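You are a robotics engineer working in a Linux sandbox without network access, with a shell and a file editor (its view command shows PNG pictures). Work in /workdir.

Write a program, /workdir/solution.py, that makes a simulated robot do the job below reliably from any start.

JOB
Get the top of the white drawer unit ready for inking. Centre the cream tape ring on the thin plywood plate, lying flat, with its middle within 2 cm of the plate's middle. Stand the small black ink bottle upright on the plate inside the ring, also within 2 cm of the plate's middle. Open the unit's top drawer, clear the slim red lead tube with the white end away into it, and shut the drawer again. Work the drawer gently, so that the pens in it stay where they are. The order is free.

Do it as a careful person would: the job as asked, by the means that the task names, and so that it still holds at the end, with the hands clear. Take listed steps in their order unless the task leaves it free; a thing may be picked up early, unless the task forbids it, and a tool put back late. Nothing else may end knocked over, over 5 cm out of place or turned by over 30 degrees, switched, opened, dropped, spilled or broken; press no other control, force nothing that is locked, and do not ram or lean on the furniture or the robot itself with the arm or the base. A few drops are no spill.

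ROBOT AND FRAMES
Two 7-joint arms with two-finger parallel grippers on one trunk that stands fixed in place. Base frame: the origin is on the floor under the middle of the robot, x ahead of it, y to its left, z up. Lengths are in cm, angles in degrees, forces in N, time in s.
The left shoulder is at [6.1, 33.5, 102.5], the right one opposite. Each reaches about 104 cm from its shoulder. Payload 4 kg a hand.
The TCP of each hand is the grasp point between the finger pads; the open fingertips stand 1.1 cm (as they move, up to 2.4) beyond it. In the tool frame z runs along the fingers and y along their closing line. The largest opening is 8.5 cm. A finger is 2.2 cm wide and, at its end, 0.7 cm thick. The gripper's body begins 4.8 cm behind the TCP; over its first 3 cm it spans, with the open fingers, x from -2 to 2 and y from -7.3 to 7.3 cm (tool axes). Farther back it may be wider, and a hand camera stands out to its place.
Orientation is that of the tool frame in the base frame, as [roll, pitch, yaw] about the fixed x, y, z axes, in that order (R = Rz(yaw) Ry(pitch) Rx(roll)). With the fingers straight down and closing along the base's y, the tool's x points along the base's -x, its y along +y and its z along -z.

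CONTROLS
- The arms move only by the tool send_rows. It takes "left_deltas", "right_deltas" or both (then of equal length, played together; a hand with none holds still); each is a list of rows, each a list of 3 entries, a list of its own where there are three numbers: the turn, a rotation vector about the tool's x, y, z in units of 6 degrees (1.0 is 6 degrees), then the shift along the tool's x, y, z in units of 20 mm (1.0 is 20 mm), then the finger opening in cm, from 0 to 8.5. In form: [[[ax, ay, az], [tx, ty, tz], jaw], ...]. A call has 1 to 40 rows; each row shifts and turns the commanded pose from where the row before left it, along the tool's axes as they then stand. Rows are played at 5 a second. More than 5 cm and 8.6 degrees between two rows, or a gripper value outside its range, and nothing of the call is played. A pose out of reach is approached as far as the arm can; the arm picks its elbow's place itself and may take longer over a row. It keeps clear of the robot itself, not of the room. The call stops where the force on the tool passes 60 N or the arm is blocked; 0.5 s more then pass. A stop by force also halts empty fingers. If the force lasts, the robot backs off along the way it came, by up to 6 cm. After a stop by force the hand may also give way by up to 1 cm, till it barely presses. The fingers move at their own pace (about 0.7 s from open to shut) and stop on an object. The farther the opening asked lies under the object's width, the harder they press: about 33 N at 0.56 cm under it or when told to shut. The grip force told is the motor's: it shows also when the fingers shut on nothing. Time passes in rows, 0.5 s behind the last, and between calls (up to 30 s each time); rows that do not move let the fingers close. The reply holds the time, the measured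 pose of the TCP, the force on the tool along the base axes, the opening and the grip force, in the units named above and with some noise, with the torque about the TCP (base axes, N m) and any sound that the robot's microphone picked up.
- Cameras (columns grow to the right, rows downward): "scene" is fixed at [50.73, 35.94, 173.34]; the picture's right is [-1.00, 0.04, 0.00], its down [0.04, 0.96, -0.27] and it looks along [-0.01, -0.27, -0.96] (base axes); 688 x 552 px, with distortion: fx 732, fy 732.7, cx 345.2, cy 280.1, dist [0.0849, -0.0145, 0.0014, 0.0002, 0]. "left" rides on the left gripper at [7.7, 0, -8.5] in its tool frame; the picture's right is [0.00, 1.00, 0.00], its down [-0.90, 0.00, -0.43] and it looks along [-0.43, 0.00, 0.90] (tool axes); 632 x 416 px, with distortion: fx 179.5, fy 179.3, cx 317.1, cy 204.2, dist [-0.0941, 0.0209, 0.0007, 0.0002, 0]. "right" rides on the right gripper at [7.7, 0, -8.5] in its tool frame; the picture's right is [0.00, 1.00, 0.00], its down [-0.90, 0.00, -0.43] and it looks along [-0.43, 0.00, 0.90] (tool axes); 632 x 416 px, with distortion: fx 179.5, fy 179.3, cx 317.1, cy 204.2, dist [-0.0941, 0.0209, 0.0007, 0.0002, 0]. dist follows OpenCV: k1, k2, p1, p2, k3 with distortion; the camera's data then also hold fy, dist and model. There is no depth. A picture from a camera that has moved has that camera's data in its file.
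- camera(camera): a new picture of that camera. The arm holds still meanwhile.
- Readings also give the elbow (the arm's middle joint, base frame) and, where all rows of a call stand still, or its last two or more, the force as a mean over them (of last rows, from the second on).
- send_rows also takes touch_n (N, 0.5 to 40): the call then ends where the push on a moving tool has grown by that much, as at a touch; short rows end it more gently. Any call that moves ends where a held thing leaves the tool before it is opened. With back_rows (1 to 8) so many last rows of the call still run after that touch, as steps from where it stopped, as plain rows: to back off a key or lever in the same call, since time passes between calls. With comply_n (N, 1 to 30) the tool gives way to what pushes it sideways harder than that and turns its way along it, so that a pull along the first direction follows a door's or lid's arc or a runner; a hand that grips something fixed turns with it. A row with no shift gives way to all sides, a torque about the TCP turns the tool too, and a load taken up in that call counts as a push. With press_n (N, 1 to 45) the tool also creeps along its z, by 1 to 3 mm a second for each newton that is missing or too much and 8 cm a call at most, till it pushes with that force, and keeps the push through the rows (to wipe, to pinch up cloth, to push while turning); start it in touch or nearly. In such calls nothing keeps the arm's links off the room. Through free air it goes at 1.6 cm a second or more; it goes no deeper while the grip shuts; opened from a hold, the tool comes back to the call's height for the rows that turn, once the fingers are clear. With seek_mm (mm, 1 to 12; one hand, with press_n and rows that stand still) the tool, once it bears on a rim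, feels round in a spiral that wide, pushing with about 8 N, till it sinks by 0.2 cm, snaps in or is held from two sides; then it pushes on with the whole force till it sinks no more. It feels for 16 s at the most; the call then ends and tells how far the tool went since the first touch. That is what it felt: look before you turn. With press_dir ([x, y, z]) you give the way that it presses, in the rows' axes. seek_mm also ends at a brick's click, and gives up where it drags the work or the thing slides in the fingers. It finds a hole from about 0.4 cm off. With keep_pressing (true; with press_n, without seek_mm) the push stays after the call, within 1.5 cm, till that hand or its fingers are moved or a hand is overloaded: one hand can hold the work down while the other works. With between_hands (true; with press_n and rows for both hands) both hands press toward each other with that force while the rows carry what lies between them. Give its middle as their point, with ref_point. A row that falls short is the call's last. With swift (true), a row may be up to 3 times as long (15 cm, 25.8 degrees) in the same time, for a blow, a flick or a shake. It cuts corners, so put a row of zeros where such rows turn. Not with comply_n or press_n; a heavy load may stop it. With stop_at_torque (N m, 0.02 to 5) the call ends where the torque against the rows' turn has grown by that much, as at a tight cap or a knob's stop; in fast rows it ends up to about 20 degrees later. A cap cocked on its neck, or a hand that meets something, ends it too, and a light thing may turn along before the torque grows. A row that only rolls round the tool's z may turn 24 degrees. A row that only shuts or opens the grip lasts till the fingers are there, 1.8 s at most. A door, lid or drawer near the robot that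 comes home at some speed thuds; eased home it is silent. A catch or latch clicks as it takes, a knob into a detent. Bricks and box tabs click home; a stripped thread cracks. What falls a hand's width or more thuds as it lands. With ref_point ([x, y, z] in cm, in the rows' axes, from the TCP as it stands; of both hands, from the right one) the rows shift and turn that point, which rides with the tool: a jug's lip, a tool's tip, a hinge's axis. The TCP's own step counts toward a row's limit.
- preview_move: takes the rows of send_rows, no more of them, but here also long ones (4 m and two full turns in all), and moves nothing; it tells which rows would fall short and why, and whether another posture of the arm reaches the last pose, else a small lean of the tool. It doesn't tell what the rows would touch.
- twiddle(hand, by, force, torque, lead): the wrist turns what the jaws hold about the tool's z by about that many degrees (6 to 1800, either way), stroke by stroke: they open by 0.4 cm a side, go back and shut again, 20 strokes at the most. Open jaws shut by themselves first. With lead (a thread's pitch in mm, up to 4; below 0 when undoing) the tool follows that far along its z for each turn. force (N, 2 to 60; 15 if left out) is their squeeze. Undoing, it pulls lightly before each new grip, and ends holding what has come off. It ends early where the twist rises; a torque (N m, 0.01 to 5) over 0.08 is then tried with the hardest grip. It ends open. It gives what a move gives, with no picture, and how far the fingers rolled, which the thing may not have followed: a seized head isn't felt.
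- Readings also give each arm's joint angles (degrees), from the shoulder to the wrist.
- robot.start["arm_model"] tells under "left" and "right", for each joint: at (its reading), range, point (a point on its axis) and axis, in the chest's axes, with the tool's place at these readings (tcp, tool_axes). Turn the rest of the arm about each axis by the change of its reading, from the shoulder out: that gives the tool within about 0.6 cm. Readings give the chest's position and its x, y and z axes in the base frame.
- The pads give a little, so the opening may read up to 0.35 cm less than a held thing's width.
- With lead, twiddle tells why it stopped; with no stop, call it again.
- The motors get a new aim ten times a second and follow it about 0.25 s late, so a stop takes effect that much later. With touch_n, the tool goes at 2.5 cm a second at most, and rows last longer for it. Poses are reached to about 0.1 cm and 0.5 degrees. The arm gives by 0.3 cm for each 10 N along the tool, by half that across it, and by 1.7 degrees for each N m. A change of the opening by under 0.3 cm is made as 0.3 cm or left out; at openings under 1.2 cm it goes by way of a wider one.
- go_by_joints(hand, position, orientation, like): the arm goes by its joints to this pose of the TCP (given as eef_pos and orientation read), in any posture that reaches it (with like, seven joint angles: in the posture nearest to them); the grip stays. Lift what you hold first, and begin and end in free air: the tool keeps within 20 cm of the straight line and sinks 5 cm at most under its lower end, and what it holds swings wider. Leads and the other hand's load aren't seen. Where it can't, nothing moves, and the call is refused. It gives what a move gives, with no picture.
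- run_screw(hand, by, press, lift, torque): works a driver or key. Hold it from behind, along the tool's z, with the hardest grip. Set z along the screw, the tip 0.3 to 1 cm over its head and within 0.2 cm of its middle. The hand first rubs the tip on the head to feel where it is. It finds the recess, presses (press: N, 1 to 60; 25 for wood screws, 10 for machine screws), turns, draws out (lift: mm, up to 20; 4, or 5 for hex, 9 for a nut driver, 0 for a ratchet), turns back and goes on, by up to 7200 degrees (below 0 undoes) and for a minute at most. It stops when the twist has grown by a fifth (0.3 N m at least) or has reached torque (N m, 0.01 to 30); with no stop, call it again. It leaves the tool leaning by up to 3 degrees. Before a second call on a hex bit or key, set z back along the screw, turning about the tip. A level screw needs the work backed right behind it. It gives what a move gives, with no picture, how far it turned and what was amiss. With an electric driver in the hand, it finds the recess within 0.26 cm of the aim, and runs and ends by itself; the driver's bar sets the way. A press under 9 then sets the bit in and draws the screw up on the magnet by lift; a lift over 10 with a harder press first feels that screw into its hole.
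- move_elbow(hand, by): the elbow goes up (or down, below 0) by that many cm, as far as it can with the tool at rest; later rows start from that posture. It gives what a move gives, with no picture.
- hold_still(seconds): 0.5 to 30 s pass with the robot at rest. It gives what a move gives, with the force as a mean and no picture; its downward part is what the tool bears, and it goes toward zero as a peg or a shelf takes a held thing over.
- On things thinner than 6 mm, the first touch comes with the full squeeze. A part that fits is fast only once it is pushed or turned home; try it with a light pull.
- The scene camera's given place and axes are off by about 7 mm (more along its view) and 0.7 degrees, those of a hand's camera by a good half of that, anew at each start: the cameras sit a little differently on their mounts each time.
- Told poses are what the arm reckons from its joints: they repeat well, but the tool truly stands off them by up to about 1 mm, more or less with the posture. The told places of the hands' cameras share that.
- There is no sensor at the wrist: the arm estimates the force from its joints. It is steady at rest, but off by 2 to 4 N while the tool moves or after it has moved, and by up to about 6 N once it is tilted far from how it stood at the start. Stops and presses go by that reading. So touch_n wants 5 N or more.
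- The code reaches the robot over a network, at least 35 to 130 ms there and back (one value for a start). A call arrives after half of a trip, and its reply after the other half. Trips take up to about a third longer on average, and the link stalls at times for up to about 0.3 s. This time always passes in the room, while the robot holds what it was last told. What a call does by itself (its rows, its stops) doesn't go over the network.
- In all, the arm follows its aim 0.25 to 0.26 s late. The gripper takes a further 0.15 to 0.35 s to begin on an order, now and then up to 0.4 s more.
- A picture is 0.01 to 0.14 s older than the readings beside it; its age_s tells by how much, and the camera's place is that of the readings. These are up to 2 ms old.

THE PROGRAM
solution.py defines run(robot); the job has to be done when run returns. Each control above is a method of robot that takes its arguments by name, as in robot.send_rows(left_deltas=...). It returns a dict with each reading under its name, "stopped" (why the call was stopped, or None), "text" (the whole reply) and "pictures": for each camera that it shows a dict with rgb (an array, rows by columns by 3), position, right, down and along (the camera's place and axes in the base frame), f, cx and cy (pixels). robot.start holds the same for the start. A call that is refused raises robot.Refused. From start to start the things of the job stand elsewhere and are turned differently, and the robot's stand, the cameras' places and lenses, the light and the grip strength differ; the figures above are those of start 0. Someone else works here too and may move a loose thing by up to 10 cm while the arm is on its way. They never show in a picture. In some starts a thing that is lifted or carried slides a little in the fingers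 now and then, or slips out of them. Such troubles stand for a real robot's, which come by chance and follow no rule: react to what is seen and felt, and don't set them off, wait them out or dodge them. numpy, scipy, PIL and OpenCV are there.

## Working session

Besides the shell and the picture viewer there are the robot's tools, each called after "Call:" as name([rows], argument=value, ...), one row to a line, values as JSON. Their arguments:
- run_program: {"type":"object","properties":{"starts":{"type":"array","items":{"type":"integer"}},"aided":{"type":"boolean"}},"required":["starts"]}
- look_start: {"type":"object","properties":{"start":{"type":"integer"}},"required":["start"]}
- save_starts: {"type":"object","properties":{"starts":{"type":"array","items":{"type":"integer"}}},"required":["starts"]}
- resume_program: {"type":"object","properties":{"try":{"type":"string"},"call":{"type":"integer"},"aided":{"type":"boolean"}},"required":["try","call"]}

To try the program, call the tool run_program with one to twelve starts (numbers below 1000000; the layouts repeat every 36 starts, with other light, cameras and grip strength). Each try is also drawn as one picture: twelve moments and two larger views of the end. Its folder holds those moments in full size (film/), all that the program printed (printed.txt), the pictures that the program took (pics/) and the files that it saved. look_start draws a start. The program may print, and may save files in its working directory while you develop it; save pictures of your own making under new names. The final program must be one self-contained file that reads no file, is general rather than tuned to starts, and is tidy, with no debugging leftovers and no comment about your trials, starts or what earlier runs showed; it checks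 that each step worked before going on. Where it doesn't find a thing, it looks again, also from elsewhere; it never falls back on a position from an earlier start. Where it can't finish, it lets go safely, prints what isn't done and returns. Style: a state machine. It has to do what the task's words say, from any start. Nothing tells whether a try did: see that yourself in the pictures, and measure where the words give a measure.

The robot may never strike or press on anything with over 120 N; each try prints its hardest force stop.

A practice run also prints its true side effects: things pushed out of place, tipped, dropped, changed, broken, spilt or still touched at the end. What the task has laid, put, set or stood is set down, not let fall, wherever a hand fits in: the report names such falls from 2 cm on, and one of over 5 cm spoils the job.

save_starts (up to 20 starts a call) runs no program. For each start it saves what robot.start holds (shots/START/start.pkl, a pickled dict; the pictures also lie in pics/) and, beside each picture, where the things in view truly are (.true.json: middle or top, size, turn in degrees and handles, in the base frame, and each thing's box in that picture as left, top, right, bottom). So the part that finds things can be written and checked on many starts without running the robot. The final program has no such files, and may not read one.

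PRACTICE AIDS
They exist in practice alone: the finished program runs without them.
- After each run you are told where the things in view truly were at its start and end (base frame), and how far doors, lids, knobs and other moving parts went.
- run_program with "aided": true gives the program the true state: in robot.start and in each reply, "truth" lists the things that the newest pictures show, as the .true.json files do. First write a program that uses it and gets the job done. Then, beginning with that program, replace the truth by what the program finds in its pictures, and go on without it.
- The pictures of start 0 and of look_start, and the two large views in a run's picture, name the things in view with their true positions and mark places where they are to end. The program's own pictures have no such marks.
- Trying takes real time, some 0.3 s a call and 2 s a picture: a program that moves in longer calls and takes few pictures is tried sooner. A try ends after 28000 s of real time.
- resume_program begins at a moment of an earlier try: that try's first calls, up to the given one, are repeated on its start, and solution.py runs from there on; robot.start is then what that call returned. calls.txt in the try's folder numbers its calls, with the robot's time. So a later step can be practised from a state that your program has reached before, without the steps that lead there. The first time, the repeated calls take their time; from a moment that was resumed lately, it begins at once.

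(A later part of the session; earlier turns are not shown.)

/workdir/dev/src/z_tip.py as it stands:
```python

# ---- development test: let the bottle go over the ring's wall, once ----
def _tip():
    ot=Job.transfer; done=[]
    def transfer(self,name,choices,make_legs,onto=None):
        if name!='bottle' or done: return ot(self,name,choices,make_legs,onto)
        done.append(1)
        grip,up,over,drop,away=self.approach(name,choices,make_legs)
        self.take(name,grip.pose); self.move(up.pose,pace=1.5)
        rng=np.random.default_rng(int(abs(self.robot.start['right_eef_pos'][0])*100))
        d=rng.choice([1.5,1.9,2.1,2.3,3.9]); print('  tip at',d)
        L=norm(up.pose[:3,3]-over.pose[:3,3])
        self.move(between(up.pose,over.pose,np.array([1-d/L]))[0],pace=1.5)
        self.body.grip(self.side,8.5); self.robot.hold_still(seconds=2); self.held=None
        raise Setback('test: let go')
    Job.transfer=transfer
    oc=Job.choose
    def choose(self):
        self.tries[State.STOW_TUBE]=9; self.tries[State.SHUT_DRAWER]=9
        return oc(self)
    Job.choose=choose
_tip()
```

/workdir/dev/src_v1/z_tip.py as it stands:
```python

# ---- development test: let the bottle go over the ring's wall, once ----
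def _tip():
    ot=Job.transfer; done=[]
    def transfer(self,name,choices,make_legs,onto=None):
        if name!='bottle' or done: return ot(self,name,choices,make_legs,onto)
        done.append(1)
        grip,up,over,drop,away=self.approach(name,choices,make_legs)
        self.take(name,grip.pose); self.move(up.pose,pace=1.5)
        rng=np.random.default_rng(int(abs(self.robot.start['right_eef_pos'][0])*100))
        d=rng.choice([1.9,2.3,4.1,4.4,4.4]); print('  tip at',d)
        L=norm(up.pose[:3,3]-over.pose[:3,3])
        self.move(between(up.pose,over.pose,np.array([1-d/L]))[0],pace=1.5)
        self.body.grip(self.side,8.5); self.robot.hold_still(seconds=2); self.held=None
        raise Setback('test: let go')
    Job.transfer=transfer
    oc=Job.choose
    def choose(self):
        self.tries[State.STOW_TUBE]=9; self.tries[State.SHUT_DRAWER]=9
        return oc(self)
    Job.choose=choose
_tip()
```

```bash
cd /workdir/dev; cat build.sh; ./build.sh final; wc -l ../solution.py; awk 'length>120' ../solution.py; sed -n 1,330p ../solution.py
```

```text
#!/bin/bash
cd /workdir/dev/src
case $1 in
tip) cat a_head.py b_arm.py c_vision.py d_job.py z_trace.py z_dump.py z_tip.py > /workdir/solution.py;;
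trace) cat a_head.py b_arm.py c_vision.py d_job.py z_trace.py z_dump.py > /workdir/solution.py;;
final) cat a_head.py b_arm.py c_vision.py d_job.py > /workdir/solution.py;;
esac
1697 ../solution.py
"""Get the top of the white drawer unit ready for inking.

A state machine (class Job) centres the tape ring on the plate, stands the ink bottle in
the ring and puts the red lead tube away in the top drawer. It finds the unit and the
things in its pictures, plans every stroke for whichever arm does it best, looks again
just before it grips and checks each step before the next.

Lengths are in cm and angles in degrees; joint angles are in radians. Places are in the
unit's frame: the origin is on the floor under the middle of the top's front edge, x runs
to the back, y to the left and z up.
"""
import itertools
from collections import Counter, namedtuple
from enum import Enum, auto

import cv2
import numpy as np
from scipy.optimize import least_squares
from scipy.spatial.transform import Rotation

# ---------------------------------------------------------------------------- dimensions

TOP_Z, TOP_DEPTH, TOP_HALF_WIDTH = 70.0, 58.1, 18.0
BAR_X, BAR_Z, BAR_WIDTH, BAR_HALF_LENGTH = -2.7, 61.7, 0.9, 7.6     # handle of the shut drawer
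FRONT_THICKNESS, FRONT_TOP_Z, FRONT_HALF_WIDTH = 1.8, 68.3, 16.0
FLOOR_Z, FLOOR_HALF_WIDTH, WALL_TOP_Z = 58.8, 14.2, 66.5            # inside the drawer
PLATE_LENGTH, PLATE_WIDTH, PLATE_HEIGHT = 16.0, 11.0, 0.4
RING_RADIUS, RING_BORE, RING_HEIGHT = 3.8, 2.6, 1.9
BOTTLE_RADIUS, BOTTLE_HEIGHT, CAP_RADIUS, LABEL_TOP = 1.6, 7.0, 1.02, 3.6
BOTTLE_PROFILE = [(1.55, 4.4), (CAP_RADIUS, 5.4), (CAP_RADIUS, 6.85)]       # radius, height
TUBE_RED, TUBE_WIDTH, TUBE_HEIGHT = 11.4, 1.6, 0.9
TUBE_LENGTH = TUBE_RED + 2 * 1.6        # with room for the white end on either side
FULL_GAP, PAD_HALF_WIDTH = 8.5, 1.1

DRAWER_TRAVEL = 22.0        # room for the tube and the hand that holds it
HOVER, NEAR = 9.0, 4.5      # the hand looks from these distances behind its grip
SIDES = ("left", "right")


class Setback(Exception):
    """A step did not work; the state machine recovers and looks again."""


# ------------------------------------------------------------------------------ geometry

def pose(position=(0, 0, 0), **turns):
    """A 4 x 4 pose at the position, turned about its own axes in the order given."""
    T = np.eye(4)
    T[:3, 3] = position
    for axis, angle in turns.items():
        T[:3, :3] = T[:3, :3] @ Rotation.from_euler(axis, angle, degrees=True).as_matrix()
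    return T


def tool_pose(position, heading, tilt):
    """Fingers tilted from straight down toward the heading, the camera on the far side."""
    return pose(position, z=heading, y=-tilt, x=180)


def raised(T, height):
    return pose((0, 0, height)) @ T


def backed(T, distance):
    return T @ pose((0, 0, -distance))


def apply(T, points):
    """Points (m x 3) carried by one pose or by each of a stack of poses."""
    return np.asarray(points) @ np.swapaxes(T[..., :3, :3], -1, -2) + T[..., None, :3, 3]


def offset(a, b):
    """The shift and the rotation vector (in a's axes) from pose a to pose b."""
    return b[:3, 3] - a[:3, 3], Rotation.from_matrix(a[:3, :3].T @ b[:3, :3]).as_rotvec(degrees=True)


def between(a, b, shares):
    """Poses on the straight way from a to b."""
    shift, turn = offset(a, b)
    poses = np.tile(a, (len(shares), 1, 1))
    poses[:, :3, 3] += np.outer(shares, shift)
    poses[:, :3, :3] = a[:3, :3] @ Rotation.from_rotvec(np.outer(shares, turn), degrees=True).as_matrix()
    return poses


def norm(v):
    return np.linalg.norm(v, axis=-1)


def direction(heading):
    return np.stack([np.cos(np.radians(heading)), np.sin(np.radians(heading))], axis=-1)


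def bearing(v):
    return np.degrees(np.arctan2(v[1], v[0]))


def grid(*axes):
    """All combinations of the axes' values, one in each row."""
    return np.stack(np.meshgrid(*axes, indexing="ij"), axis=-1).reshape(-1, len(axes))


def solid(xy, yaw, half_sizes, heights, rounding=0.0):
    """An upright prism: a rectangle, grown by the rounding, between two heights."""
    return [*xy[:2], *direction(yaw), *half_sizes, rounding, *heights]


def box(xs, ys, heights, rounding=0.0, frame=np.eye(4)):
    middle = apply(frame, [[np.mean(xs), np.mean(ys), 0]])[0]
    return solid(middle, bearing(frame[:, 0]), (np.ptp(xs) / 2, np.ptp(ys) / 2), heights, rounding)


def clearance(centres, radii, solids):
    """The least gap between the solids and the spheres (last axis of centres: x, y, z)."""
    x, y, cos, sin, half_x, half_y, rounding, low, high = np.array(solids).T
    dx, dy, z = centres[..., :1] - x, centres[..., 1:2] - y, centres[..., 2:]
    u, v = np.abs(dx * cos + dy * sin) - half_x, np.abs(dy * cos - dx * sin) - half_y
    flat = np.hypot(np.maximum(u, 0), np.maximum(v, 0)) + np.minimum(np.maximum(u, v), 0) - rounding
    upright = np.maximum(low - z, z - high)
    gaps = np.hypot(np.maximum(flat, 0), np.maximum(upright, 0)) + np.minimum(np.maximum(flat, upright), 0)
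    return (gaps.min(axis=-1) - radii).min(axis=-1)


def furniture(base):
    """The unit, the furniture beside it and the robot's stand; base is the robot's frame."""
    return [
        box((0, TOP_DEPTH), (-TOP_HALF_WIDTH, TOP_HALF_WIDTH), (0, TOP_Z)),
        box((-3.5, 0), (-16.5, 16.5), (0, 57.3)),                   # lower drawers, if ajar
        box((-7, 0), (-8.5, 8.5), (0, 52)),                         # their handles
        box((5.1, 65), (25.5, 70), (0, 135), rounding=1.7),         # wire rack with its posts
        box((5, 65), (45, 70), (0, 170)),                           # boxes on the rack
        box((-25, 65), (72, 150), (0, 84)),                         # desk beyond the rack
        box((-21, 70), (-150, -27), (0, 72)),                       # drawing board
        box((-10, 70), (-150, -26), (0, 81)),                       # things on the board
        box((-14, 70), (-150, -56), (0, 170)),                      # files and lamp on it
        box((-1, 60), (-30, -19.3), (0, 81)),                       # drafting arm
        box((-200, -102), (-200, 200), (0, 200)),                   # furniture across the aisle
        box((-16, 16), (-51, 51), (0, 75), frame=base),             # the robot's table
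        box((-5, -5), (0, 0), (0, 200), rounding=5, frame=base),    # its mast
        box((-100, -30), (-150, 150), (0, 200), frame=base),        # unseen space behind it
        box((-200, 200), (-200, 200), (166, 200)),                  # and overhead
    ]


def drawer_solids(travel):
    """The top drawer, pulled out that far."""
    xs = (-travel, 0.0)
    return [
        box((-travel, FRONT_THICKNESS - travel), (-FRONT_HALF_WIDTH, FRONT_HALF_WIDTH), (57, FRONT_TOP_Z)),
        box(xs, (-FRONT_HALF_WIDTH, FRONT_HALF_WIDTH), (57, FLOOR_Z)),
        box(xs, (FLOOR_HALF_WIDTH, FRONT_HALF_WIDTH), (57, WALL_TOP_Z)),
        box(xs, (-FRONT_HALF_WIDTH, -FLOOR_HALF_WIDTH), (57, WALL_TOP_Z)),
    ]


# ------------------------------------------------------------------------- the robot's body

def fingertip(gap):
    """How far the fingertips stand beyond the TCP; they swing forward as they shut."""
    return min(2.4, np.sqrt(5.715 ** 2 - (gap / 2 - 0.55) ** 2) - 3.25)


def hand_spheres(gap):
    """Spheres (x, y, z, radius) in the tool's frame that enclose the gripper and its camera."""
    pad, tip, share = gap / 2, fingertip(gap), gap / FULL_GAP
    knee = np.array([0.6, pad + 2.3, tip - 5.2, 1.3])
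    knuckle = np.array([0.6, 5.5 + 0.7 * share, -6.3 - 2.4 * share, 1.5])
    finger = np.array([
        [PAD_HALF_WIDTH, pad, tip, 0], [PAD_HALF_WIDTH, pad + 0.7, tip, 0],
        [0.75, pad + 0.4, tip - 1.1, 0.5], [0.6, pad + 0.7, tip - 2.5, 0.8],
        [0.5, pad + 1.1, tip - 3.8, 1.1], knee, (knee + knuckle) / 2, knuckle,
        [1.1, pad / 2 + 1.3, -5.4, 1.3]])
    body = np.array([
        [0, 1.9, -7.6, 2.8], [-5, 1, -9.3, 1.3], [-5, 1, -11.4, 1.3], [6.2, 2.8, -16, 3.6]])
    axis = [[0, 0, -7.4, 2.8], [0, 0, -11.5, 4.4], [0, 0, -14.5, 4.6], [0, 0, -18.5, 5.0], [8.3, 0, -9.9, 3.1]]
    return np.vstack([finger * [x, y, 1, 1] for x in (1, -1) for y in (1, -1)]
                     + [body, body * [1, -1, 1, 1], axis])


class Arm:
    """Kinematics of one arm, for stacks of postures (n x 7)."""

    # Spheres along the links: from joint, to joint, share of the way, radius with a margin.
    LINKS = np.array([
        [1, 3, 0.25, 7.3], [1, 3, 0.45, 6.5], [1, 3, 0.65, 6.8], [1, 3, 0.83, 7.8], [3, 5, 0, 8.6],
        [3, 5, 0.22, 7.6], [3, 5, 0.42, 6.3], [3, 5, 0.6, 5.8], [3, 5, 0.8, 6.6], [5, 6, 0, 7.3],
        [5, 6, 0.45, 6.0]])
    FIRST_LOWER = 7         # from this sphere on, a link can meet the arm's own column

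    def __init__(self, side, start):
        model, chest = start["arm_model"][side], np.array(start["chest axes"])
        origin = np.array(start["chest position"])
        self.side = side
        self.base = np.eye(4)
        self.given = np.radians(model["at"])
        self.low, self.high = np.radians(model["range"]).T
        self.points = model["point"] @ chest + origin
        self.axes = model["axis"] @ chest
        self.axes /= norm(self.axes)[:, None]
        self.skews = np.cross(np.eye(3), self.axes[:, None, :])
        self.tool = pose(model["tcp"] @ chest + origin)
        self.tool[:3, :3] = Rotation.from_matrix((model["tool_axes"] @ chest).T).as_matrix()
        self.straight, points, axes = (part[0] for part in self.forward(np.zeros(7)))
        self.signs = np.sign(axes.sum(axis=1))
        self.upper, self.fore, self.hand = np.diff([*points[1::2, 2], self.straight[2, 3]])

    @property
    def shoulder(self):
        return apply(self.base, self.points[1:2])[0]

    def column(self):
        return solid(self.shoulder, 0, (0, 0), (0, self.shoulder[2] + 6), rounding=6.5)

    def forward(self, q):
        """The tool's pose and each joint's point and axis."""
        angles = (np.atleast_2d(q) - self.given)[..., None, None]
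        T = np.zeros(angles.shape[:2] + (4, 4))
        R = T[..., :3, :3]
        R[:] = np.eye(3) + np.sin(angles) * self.skews + (1 - np.cos(angles)) * (self.skews @ self.skews)
        T[..., :3, 3] = self.points - (R @ self.points[..., None])[..., 0]
        T[..., 3, 3] = 1
        for i in range(7):
            T[:, i] = (T[:, i - 1] if i else self.base) @ T[:, i]
        points = (R @ self.points[..., None])[..., 0] + T[..., :3, 3]
        return T[:, 6] @ self.tool, points, (R @ self.axes[..., None])[..., 0]

    def step(self, q, target, rounds=2):
        """Least joint motion to a nearby pose, as the robot's own controller makes it."""
        for _ in range(rounds):
            T, points, axes = self.forward(q)
            J = np.concatenate([np.cross(axes, T[:, None, :3, 3] - points) / 100, axes], axis=2)
            error = np.hstack([(target[:3, 3] - T[:, :3, 3]) / 100,
                               np.cross(T[:, :3, :3], target[:3, :3], axis=-2).sum(axis=2) / 2])
            q = q + (J @ np.linalg.solve(np.swapaxes(J, 1, 2) @ J + 1e-5 * np.eye(6), error[..., None]))[..., 0]
        return q

    def reaches(self, target):
        span = norm(target[:3, 3] - self.hand * target[:3, 2] - self.shoulder)
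        return 26 < span < self.upper + self.fore - 0.3

    def postures(self, target):
        """Postures for a pose within reach, the elbow swung to many places."""
        line = target[:3, 3] - self.hand * target[:3, 2] - self.shoulder
        span = norm(line)
        line = line / span
        aside = np.cross([0, 0, 1], line) / norm(line[:2])
        out = direction(np.arange(-96, 97, 12)) @ [np.cross(line, aside), aside]
        lean = np.arccos((self.upper ** 2 + span ** 2 - self.fore ** 2) / (2 * self.upper * span))
        bend = np.arccos((span ** 2 - self.upper ** 2 - self.fore ** 2) / (2 * self.upper * self.fore))
        along, hinge = np.cos(lean) * line + np.sin(lean) * out, np.cross(out, line)
        upper = Rotation.from_matrix(np.stack([np.cross(hinge, along), hinge, along], axis=2))
        fore = upper * Rotation.from_euler("y", bend)
        hand = Rotation.from_matrix(target[:3, :3] @ self.straight[:3, :3].T)
        shoulder = np.c_[self.roll_bend_roll(Rotation.from_matrix(self.base[:3, :3]).inv() * upper), [bend] * len(out)]
        wrist = self.roll_bend_roll(fore.inv() * hand)
        flipped = wrist * [1, -1, 1] + [np.pi, 0, np.pi]
        q = np.block([[shoulder, wrist], [shoulder, flipped]]) * self.signs
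        return self.step((q + np.pi) % (2 * np.pi) - np.pi, target, rounds=4)

    @staticmethod
    def roll_bend_roll(turn):
        """The angles about z, y and z again that make the turn."""
        M = turn.as_matrix()
        return np.c_[np.arctan2(M[:, 1, 2], M[:, 0, 2]), np.arccos(np.clip(M[:, 2, 2], -1, 1)),
                     np.arctan2(M[:, 2, 1], -M[:, 2, 0])]

    def folded(self, swing, lean, bend, roll):
        """A posture with the arm drawn in and the fingers about down; the angles are in degrees."""
        return np.radians(np.r_[self.signs[:6] * [swing, lean, 0, bend, 0, min(180 - lean - bend, 100)], roll])

    def joint_room(self, q):
        """Degrees left to the nearest joint stop."""
        return np.degrees(np.minimum(q - self.low, self.high - q).min(axis=-1))

    def swivel(self, q):
        """Degrees by which the elbow is swung away from its highest place."""
        shoulder, elbow, wrist = np.moveaxis(self.forward(q)[1][:, 1::2], 1, 0)
        level, hinge = np.cross(wrist - shoulder, [0, 0, 1]), np.cross(wrist - shoulder, elbow - shoulder)
        return np.degrees(np.arctan2(norm(np.cross(level, hinge)), (level * hinge).sum(axis=1)))

    def link_spheres(self, points):
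        first, last = self.LINKS[:, :2].astype(int).T
        share = self.LINKS[:, 2:3]
        return (1 - share) * points[:, first] + share * points[:, last], self.LINKS[:, 3]

    def spheres(self, q, gap):
        """Centres and radii of the spheres that enclose links and hand."""
        T, points, _ = self.forward(q)
        hand, (centres, radii) = hand_spheres(gap), self.link_spheres(points)
        return np.hstack([centres, apply(T, hand[:, :3])]), np.r_[radii, hand[:, 3]]

    def gap_to(self, solids, centres, radii):
        """The least gap of the arm's spheres to the solids and to its own column."""
        lower = slice(self.FIRST_LOWER, None)
        return np.minimum(clearance(centres, radii, solids),
                          clearance(centres[:, lower], radii[lower], [self.column()]))


# ------------------------------------------------------------------------------ planning

# A straight stretch of a stroke: where it ends, the finger gap on the way, what is to be
# kept clear of, and spheres (tool frame) for the thing that is carried.
Leg = namedtuple("Leg", "pose gap solids load", defaults=[np.zeros((0, 4))])
Plan = namedtuple("Plan", "cost arm choice postures")


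def leg_poses(start, leg):
    shift, turn = offset(start, leg.pose)
    count = int(max(norm(shift) / 2.0, norm(turn) / 8.0)) + 1
    return between(start, leg.pose, np.linspace(0, 1, count + 1))


def hand_fits(legs, give=0.0):
    """Whether the hand and its load stay clear all along the legs."""
    for before, leg in zip(legs[:1] + legs, legs):
        spheres = np.vstack([hand_spheres(leg.gap), leg.load])
        centres = apply(leg_poses(before.pose, leg), spheres[:, :3])
        if clearance(centres, spheres[:, 3], leg.solids).min() < -give:
            return False
    return True


def follow(arm, q, legs, give=0.0):
    """Follow the legs from each posture. Gives the best one's cost and its way, or None.

    q is a pair: the postures and a cost for each. give relaxes the margins.
    """
    q, cost = q
    way, strain = q[None], np.zeros(len(q))
```

```bash
cd /workdir; sed -n 330,780p solution.py
```

```text
    way, strain = q[None], np.zeros(len(q))
    for before, leg in zip(legs[:1] + legs, legs):
        for target in leg_poses(before.pose, leg):
            q = arm.step(way[-1], target)
            T, points, _ = arm.forward(q)
            gap, room = arm.gap_to(leg.solids, *arm.link_spheres(points)), arm.joint_room(q)
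            stride = np.abs(q - way[-1]).max(axis=1)
            strain = np.maximum(strain, np.maximum(1 - gap / 4, 0) + np.maximum(1 - room / 20, 0))
            keep = ((gap > -give) & (room > 7 - 4 * give) & (stride < 0.45 + give)
                    & (np.abs(T - target).max(axis=(1, 2)) < 0.1))
            if not keep.any():
                return None
            way, strain = np.concatenate([way, q[None]])[:, keep], strain[keep]
            cost = (cost + 0.25 * stride)[keep]
    cost = cost + 2 * strain
    return cost.min(), way[:, cost.argmin()]


def best_plan(arms, postures, penalties, choices, make_legs):
    """The cheapest way to do one of the choices, which are pairs of cost and parameters."""
    best = None
    options = [(cost + penalties[side], side, choice) for cost, choice in choices for side in arms]
    for cost, side, choice in sorted(options, key=lambda option: option[0]):
        if best and cost + 1.0 > best.cost:
            break
        arm = arms[side]
        legs = make_legs(arm, *choice)
        if not all(arm.reaches(leg.pose) for leg in legs) or not hand_fits(legs):
            continue
        q = arm.postures(legs[0].pose)
        travel = np.abs(q - postures[side]) * [1, 1, 1, 1, 1, 1, 0.5]
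        costs = cost + 0.5 * travel.max(axis=1) + 0.15 * travel.sum(axis=1) + np.maximum(arm.swivel(q) - 65, 0) / 25
        hopeful = costs < (best.cost if best else np.inf)
        result = follow(arm, (q[hopeful], costs[hopeful]), legs) if hopeful.any() else None
        if result and (best is None or result[0] < best.cost):
            best = Plan(result[0], arm, choice, result[1])
    return best


def joint_line(a, b, stride=0.035):
    return np.linspace(a, b, int(np.abs(b - a).max() / stride) + 2)


def find_route(arm, start, goal, gap_at, rng):
    """Postures from start to goal with clear joint-space lines between them, or None.

    gap_at(q) gives the clearance. Near an end that is itself tight, less is accepted.
    A tree grows from each end toward postures drawn by chance, many of them folded.
    """
    ends, end_gaps = np.array([start, goal]), gap_at(np.array([start, goal]))

    def clear_share(a, b):
        q = joint_line(a, b)
        needed = (end_gaps - 0.3 + 4 * norm(q[:, None] - ends)).min(axis=1).clip(max=1.5)
        blocked = np.flatnonzero(gap_at(q) < needed)
        return (max(blocked[0] - 2, 0) / (len(q) - 1)) if len(blocked) else 1.0

    def grow(tree, target):
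        way = min(tree, key=lambda way: norm(way[-1] - target))
        share = clear_share(way[-1], target)
        if share > 0:
            tree.append(way + [way[-1] + share * (target - way[-1])])
        return share

    route = [start, goal] if clear_share(start, goal) == 1 else None
    trees = [[start]], [[goal]]
    for attempt in range(0 if route else 1500):
        spread = 0.4 + attempt / 600
        one, two = trees[attempt % 2], trees[1 - attempt % 2]
        target = rng.uniform(np.maximum(ends.min(axis=0) - spread, arm.low + 0.1),
                             np.minimum(ends.max(axis=0) + spread, arm.high - 0.1))
        if attempt > 40 and rng.random() < 0.5:
            swing, roll = np.degrees([target[0] * arm.signs[0], target[6]])
            target = arm.folded(swing, rng.uniform(-45, 10), rng.uniform(95, 138), roll)
        if grow(one, target) > 0 and grow(two, one[-1][-1]) == 1:
            route = trees[0][-1] + trees[1][-1][-2::-1]
            break
    if route is None:
        return None
    for _ in range(120 if len(route) > 2 else 0):
        i, j = np.sort(rng.choice(len(route) - 1, 2, replace=False))
        a, b = (route[k] + rng.random() * (route[k + 1] - route[k]) for k in (i, j))
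        if clear_share(a, b) == 1:
            route = route[:i + 1] + [a, b] + route[j + 1:]
    kept = [start]
    while len(route) > 1:
        skip = next(k for k in range(len(route) - 1, 0, -1) if k == 1 or clear_share(route[0], route[k]) == 1)
        route = route[skip:]
        kept.append(route[0])
    return kept


class Body:
    """The robot's controls in the unit's frame."""

    def __init__(self, robot):
        self.robot = robot
        self.reading = robot.start
        self.arms = {side: Arm(side, robot.start) for side in SIDES}
        self.asked = {side: min(FULL_GAP, robot.start[side + "_finger_gap"]) for side in SIDES}
        self.base = np.eye(4)
        self.rng = np.random.default_rng(0)

    def set_base(self, base):
        self.base = base
        for arm in self.arms.values():
            arm.base = base

    def tcp(self, side):
        roll, pitch, yaw = self.reading[side + "_orientation"]
        return self.base @ pose(self.reading[side + "_eef_pos"], z=yaw, y=pitch, x=roll)

    def joints(self, side):
        return np.radians(self.reading[side + "_joint angles"])

    def gap(self, side):
        return float(np.clip(self.reading[side + "_finger_gap"], 0, FULL_GAP))

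    def spheres(self, side):
        centres, radii = self.arms[side].spheres(self.joints(side), self.gap(side))
        return centres[0], radii

    def send(self, side, rows, **options):
        """Play the rows; gives the reason if they were stopped."""
        for first in range(0, len(rows), 40):
            try:
                self.reading = self.robot.send_rows(**{side + "_deltas": rows[first:first + 40]}, **options)
            except self.robot.Refused as refusal:
                raise Setback(f"a move was refused: {refusal}") from None
            if self.reading["stopped"]:
                return self.reading["stopped"]
        return None

    def move(self, side, target, pace=2.5, ease=True, **options):
        """Go straight to the pose, by about pace cm in a row at the fastest."""
        start = self.tcp(side)
        shift, turn = offset(start, target)
        count = int(max(norm(shift) / pace, norm(turn) / min(8, 5 * pace)) * (1.5 if ease else 1)) + 1
        shares = np.linspace(0, 1, count + 1)
        poses = between(start, target, shares ** 2 * (3 - 2 * shares) if ease else shares)
        rows = []
        for a, b in zip(poses, poses[1:]):
            shift, turn = offset(a, b)
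            rows.append([(turn / 6).tolist(), (shift @ a[:3, :3] / 2).tolist(), self.asked[side]])
        return self.send(side, rows, **options)

    def grip(self, side, gap):
        gap = float(np.clip(gap, 0, FULL_GAP))
        if abs(gap - self.asked[side]) > 0.1:
            self.asked[side] = gap
            self.send(side, [[[0, 0, 0], [0, 0, 0], gap]] * 2)

    def hop(self, side, goal):
        """Go along a joint-space line, in parts where the tool would swing out too far."""
        arm, start = self.arms[side], self.joints(side)
        poses = arm.forward(np.linspace(start, goal, 9))[0]
        track = poses[:, :3, 3]
        if (norm(track - np.linspace(track[0], track[-1], 9)).max() > 12
                or track[:, 2].min() < min(track[0, 2], track[-1, 2]) - 3):
            self.hop(side, (start + goal) / 2)
            self.hop(side, goal)
            return
        T = np.linalg.inv(self.base) @ poses[-1]
        yaw, pitch, roll = np.degrees([np.arctan2(T[1, 0], T[0, 0]), np.arcsin(np.clip(-T[2, 0], -1, 1)),
                                       np.arctan2(T[2, 1], T[2, 2])]).tolist()
        try:
            self.reading = self.robot.go_by_joints(hand=side, position=T[:3, 3].tolist(),
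                                                   orientation=[roll, pitch, yaw], like=np.degrees(goal).tolist())
        except self.robot.Refused as refusal:
            raise Setback(f"a move was refused: {refusal}") from None
        if self.reading["stopped"] or np.abs(self.joints(side) - goal).max() > 0.25:
            raise Setback(f"the {side} arm did not arrive: {self.reading['stopped']}")

    def route(self, side, goal, solids, mind_other_arm):
        arm = self.arms[side]
        other_centres, other_radii = self.spheres(other(side))

        def gap_at(q):
            centres, radii = arm.spheres(q, self.gap(side))
            elbow_up = (120 - arm.swivel(q)) / 10
            gaps = np.minimum(arm.gap_to(solids, centres, radii), elbow_up)
            if mind_other_arm:
                gaps = np.minimum(gaps, sphere_gap(centres, radii, other_centres, other_radii) - 2)
            return gaps

        return find_route(arm, self.joints(side), goal, gap_at, self.rng)

    def travel(self, side, postures, solids):
        """Bring the arm to the first of the postures, with the other arm clear of them all."""
        route = self.route(side, postures[0], solids, mind_other_arm=False)
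        if route is None:
            raise Setback(f"no clear way for the {side} arm")
        swept = np.vstack([joint_line(a, b, 0.15) for a, b in zip(route, route[1:])] + [postures[::2]])
        centres, radii = self.arms[side].spheres(swept, FULL_GAP)
        if sphere_gap(centres, radii, *self.spheres(other(side))).min() < 3:
            self.park(other(side), solids, centres.reshape(-1, 3), np.tile(radii, len(centres)))
        for goal in route[1:]:
            self.hop(side, goal)

    def park(self, side, solids, busy_centres, busy_radii):
        """Fold the arm up somewhere clear of the busy space."""
        arm, now = self.arms[side], self.joints(side)
        q = np.array([arm.folded(swing, lean, bend, np.degrees(now[6]))
                      for swing in range(-150, 151, 15) for lean in (0, -20) for bend in (125, 100, 75)])
        centres, radii = arm.spheres(q, FULL_GAP)
        apart = np.array([sphere_gap(each, radii, busy_centres, busy_radii) for each in centres])
        cost = np.abs(q - now).max(axis=1) + 0.15 * np.maximum(15 - apart, 0)
        fit = np.flatnonzero((arm.gap_to(solids, centres, radii) > 2) & (apart > 4))
        for index in fit[np.argsort(cost[fit])][:3]:
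            route = self.route(side, q[index], solids, mind_other_arm=True)
            if route:
                for goal in route[1:]:
                    self.hop(side, goal)
                return
        raise Setback(f"the {side} arm cannot get out of the way")


def other(side):
    return SIDES[1 - SIDES.index(side)]


def sphere_gap(centres, radii, other_centres, other_radii):
    """The least gap between each set of spheres in a stack and another set."""
    return (norm(centres[..., None, :] - other_centres) - radii[:, None] - other_radii).min(axis=(-1, -2))


# -------------------------------------------------------------------------------- pictures

class View:
    """One picture, its camera's pose and the parts of it that the robot itself hides."""

    def __init__(self, camera, picture, body):
        self.camera = camera
        self.rgb = picture["rgb"].astype(np.float32)
        self.size = np.array(self.rgb.shape[1::-1])
        self.focal = np.array([picture["f"], picture.get("fy", picture["f"])])
        self.middle = np.array([picture["cx"], picture["cy"]])
        self.dist = np.array(picture.get("dist", [0] * 5), float)
        self.told = pose(picture["position"])
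        self.told[:3, :3] = np.transpose([picture["right"], picture["down"], picture["along"]])
        self.pose = body.base @ self.told
        self.open_hand = camera in SIDES and body.gap(camera) > FULL_GAP - 0.1
        self.on_tool = np.linalg.inv(body.tcp(camera)) @ self.pose if camera in SIDES else None
        logs = np.log(self.rgb + 8)
        logs[self.hidden_pixels(body)] = np.nan
        self.logs, self.white, self.top_colour = logs, logs.min(axis=2), np.zeros(3)

    @property
    def eye(self):
        return self.pose[:3, 3]

    def rays(self, pixels):
        """Unit rays in the camera's axes."""
        flat = cv2.undistortPointsIter(((pixels - self.middle) / self.focal)[:, None], np.eye(3), self.dist,
                                       None, None, (cv2.TERM_CRITERIA_COUNT, 30, 0))[:, 0]
        rays = np.c_[flat, np.ones(len(flat))]
        return rays / norm(rays)[:, None]

    def pixels(self, points):
        """Where the points show; those far outside the field get a place off the picture."""
        x, y, z = np.moveaxis(((points - self.eye) @ self.pose[:3, :3]).astype(np.float32), -1, 0)
        in_field = np.hypot(x, y) < z * 1.2 * norm(self.size / self.focal) / 2
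        x, y = (np.where(in_field, value / np.maximum(z, 0.1), 0) for value in (x, y))
        (k1, k2, p1, p2, k3), r2 = self.dist.tolist(), x * x + y * y
        gain = 1 + r2 * (k1 + r2 * (k2 + r2 * k3))
        bent = np.stack([x * gain + 2 * p1 * x * y + p2 * (r2 + 2 * x * x),
                         y * gain + 2 * p2 * x * y + p1 * (r2 + 2 * y * y)], axis=-1)
        return np.where(in_field[..., None], bent * self.focal + self.middle, -99)

    def colours(self, points):
        return sample(self.logs, self.pixels(points)) - self.top_colour

    def balance(self):
        """Take the lit part of the top as white; gives whether enough of it is in view."""
        colours = sample(self.logs, self.pixels(grid(np.arange(1, TOP_DEPTH), np.arange(-17, 18), [TOP_Z])))
        colours = colours[np.isfinite(colours[:, 0])]
        if len(colours) < 60 or self.eye[2] < TOP_Z + 7:
            return False
        self.top_colour = np.median(colours[colours[:, 2] >= np.median(colours[:, 2])], axis=0)
        return True

    def hidden_pixels(self, body):
        columns, rows = np.arange(2.0, self.size[0], 4), np.arange(2.0, self.size[1], 4)
        rays = self.rays(grid(rows, columns)[:, ::-1]) @ self.pose[:3, :3].T
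        centres, radii = (np.concatenate(parts) for parts in zip(*map(body.spheres, SIDES)))
        radii = radii + (1.0 if self.camera == "scene" else 0.3)
        lines = centres - self.eye
        outside = norm(lines) > radii + 1.5
        lines, radii = lines[outside], radii[outside]
        hidden = (rays @ lines.T > np.sqrt(norm(lines) ** 2 - radii ** 2)).any(axis=1)
        hidden = hidden.reshape(len(rows), len(columns)).astype(np.uint8)
        hidden = cv2.dilate(hidden, np.ones((3, 3), np.uint8))
        return cv2.resize(hidden, tuple(self.size.tolist()), interpolation=cv2.INTER_NEAREST) > 0


def sample(layer, pixels):
    """The layer's values at the pixels; NaN where nothing is known."""
    count = pixels[..., 0].size
    places = np.resize(pixels.astype(np.float32), (count // 4096 + 1, 4096, 2))
    values = cv2.remap(layer, places, None, cv2.INTER_LINEAR, borderValue=(np.nan,) * 4)
    return values.reshape(-1, *layer.shape[2:])[:count].reshape(pixels.shape[:-1] + layer.shape[2:])


# ------------------------------------------------------------------------ finding the unit

CORNERS = np.array([[0, TOP_HALF_WIDTH, TOP_Z], [0, -TOP_HALF_WIDTH, TOP_Z],
                    [TOP_DEPTH, -TOP_HALF_WIDTH, TOP_Z], [TOP_DEPTH, TOP_HALF_WIDTH, TOP_Z]])
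EDGES = np.roll(CORNERS, -1, axis=0) - CORNERS      # front, right, back, left


def search_top(views):
    """The best match for a white rectangle of the top's size whose front faces the robot.

    The views are still in the robot's frame. Gives the score and the unit's pose.
    """
    xs, ys = np.arange(15.0, 170), np.arange(-110.0, 110)
    depth, width = int(TOP_DEPTH), int(2 * TOP_HALF_WIDTH)
    best = 0.0, np.eye(4)
    for yaw in range(-120, 121, 3):
        points, score = apply(pose(z=yaw), grid(xs, ys, [TOP_Z])), 0
        for view in views:
            white = sample(view.white, view.pixels(points)).reshape(len(xs), len(ys))
            lit = np.nan_to_num(np.clip((white - np.nanpercentile(view.white[::8, ::8], 92) + 0.8) / 0.4, -1, 1))
            steps = [np.nan_to_num(np.clip(np.gradient(white, axis=axis) * 3, -1, 1)) for axis in (0, 1)]
            ends, flanks, face = (cv2.boxFilter(values, -1, size, anchor=(0, 0), normalize=False) for values, size in (
                (steps[0], (width, 1)), (steps[1], (1, depth)), (lit, (width, depth))))
            score = score + (2 * ends[:-depth, :-width] - ends[depth:, :-width] + flanks[:-depth, :-width]
                             - flanks[:-depth, width:] + face[:-depth, :-width] / 40)
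        row, column = np.unravel_index(score.argmax(), score.shape)
        if score.max() > best[0]:
            best = score.max(), pose(z=yaw) @ pose((xs[row], ys[column] + TOP_HALF_WIDTH, 0))
    return best


def edge_points(view, reach):
    """Where the top's outline shows within reach pixels of its place: edge numbers and rays."""
    edge, share = grid(range(4), np.linspace(0.03, 0.97, 28)).T
    edge = edge.astype(int)
    points = CORNERS[edge] + share[:, None] * EDGES[edge]
    along = EDGES[edge] / norm(EDGES[edge])[:, None]
    pixels = view.pixels(points)
    outward = (view.pixels(points + 0.2 * along) - pixels) @ [[0, 1], [-1, 0]]
    outward /= np.maximum(norm(outward), 1e-6)[:, None]
    offsets = np.arange(-reach - 2, reach + 3.1, 0.5)
    profiles = sample(view.white, pixels[:, None] + offsets[:, None] * outward[:, None])
    drops = 1 - np.exp(profiles[:, 4:] - profiles[:, :-4])
    first = np.argmax(drops > 0.13, axis=1)
    # Seen from straight above, the front edge merges with the drawer below it.
    slope = view.eye[0] / (view.eye[2] - TOP_Z)
    usable = ((edge > 0) | (abs(slope - 0.1) > 0.35)) & (first > 0) & (first < len(offsets) - 12)
    found = []
    for i in np.flatnonzero(usable):
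        span = slice(first[i] + 1, first[i] + 11)
        fall = np.maximum(-np.diff(np.exp(profiles[i, span])), 0) ** 2
        if np.isfinite(profiles[i, :span.stop]).all():
            found.append([edge[i], *pixels[i] + outward[i] * np.average(offsets[span][1:] - 0.25, weights=fall + 1e-9)])
    found = np.array(found).reshape(-1, 3)
    return found[:, 0].astype(int), view.rays(found[:, 1:]) if len(found) else found


def finger_middles(view, mount):
    """Points (camera's axes) that show halfway between the lower edges of the open pads."""
    spots, steps = grid([-PAD_HALF_WIDTH], [0], np.linspace(-1.8, 0.4, 6)), np.arange(-0.8, 0.81, 0.05)
    from_tool = np.linalg.inv(view.on_tool @ mount)
    across = np.multiply.outer(np.outer((-1, 1), FULL_GAP / 2 + steps), [0, 1, 0])
    bright = sample(view.rgb.mean(axis=2), view.pixels(apply(view.pose @ from_tool, spots[:, None, None] + across)))
    fall = np.maximum(-np.diff(bright), 0) ** 2 + 1e-9
    left, right = (fall @ steps[1:] / fall.sum(axis=2)).T
    sharp = (bright[..., :3].min(axis=2) > 1.8 * bright[..., -3:].max(axis=2)).all(axis=1)
    return apply(from_tool, spots + np.outer(right - left, [0, 0.5, 0]))[sharp]


class Calibration:
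    """Fits the unit's pose and each camera's mounting error to the top's outline and the fingers."""

    CAMERAS = ("scene",) + SIDES
    MOUNT = np.array([0.35, 0.35, 0.6, 0.3, 0.3, 0.3])      # usual error: shift, then turn
    SPREAD = np.r_[5, 5, 5, 1.8 * MOUNT, MOUNT, MOUNT]

    def __init__(self, unit):
        self.rough = unit
        self.values = np.zeros(len(self.SPREAD))
        self.outlines, self.fingers = [], []

    def base(self, values):
        """The robot's frame in the unit's frame."""
        return np.linalg.inv(self.rough @ pose((*values[:2], 0), z=values[2]))

    def mount(self, values, camera):
        shift, turn = values[3:].reshape(3, 2, 3)[self.CAMERAS.index(camera)]
        T = pose(shift)
        T[:3, :3] = cv2.Rodrigues(np.radians(turn))[0]
        return T

    def count(self, camera):
        return sum(outline[0] == camera for outline in self.outlines)

    def place(self, view):
        view.pose = self.base(self.values) @ view.told @ self.mount(self.values, view.camera)

    def misfits(self, values):
        """How far each point lies off its place, in about pixels."""
        base, mounts = self.base(values), {camera: self.mount(values, camera) for camera in self.CAMERAS}
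        parts = [apply(on_tool @ mounts[camera], points)[:, 1].repeat(6) * 17
                 for camera, on_tool, points in self.fingers]
        for camera, told, edge, rays in self.outlines:
            T = base @ told @ mounts[camera]
            normals = np.cross(CORNERS - T[:3, 3], EDGES)
            normals = normals / norm(normals)[:, None] @ T[:3, :3]
            parts.append((rays * normals[edge]).sum(axis=1) * (500 if camera == "scene" else 180))
        return np.concatenate(parts)

    def learn(self, views):
        """Add the views' outlines, sought ever more narrowly, and fit anew."""
        outlines, fingers = self.outlines, self.fingers
        for reach, slack in ((16, 2.0), (8, 1.0), (4, 0.5)):
            for view in views:
                self.place(view)
            self.outlines = outlines + [(view.camera, view.told, *edge_points(view, reach)) for view in views]
            self.fingers = fingers + [
                (view.camera, view.on_tool, finger_middles(view, self.mount(self.values, view.camera)))
                for view in views if view.open_hand]

            def costs(values):
                misfits = self.misfits(values)
                return np.r_[np.sign(misfits) * np.sqrt(np.log1p((misfits / slack) ** 2)), values / self.SPREAD]

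            self.values = least_squares(costs, self.values, xtol=1e-3, ftol=1e-4).x
        for view in views:
            self.place(view)


# ---------------------------------------------------------------------- finding the things

class Thing(namedtuple("Thing", "x y yaw base lean doubt")):
    """A thing's middle, its turn, the height it rests on, its lean, and how far its place may be off."""

    @property
    def xy(self):
        return np.array(self[:2])

    @property
    def pose(self):
        return np.array(self[:5])

    @property
    def askew(self):
        """Whether it has fallen over or stands on the ring's wall."""
        return self.lean != 0 or self.base > TOP_Z + 1.4
```

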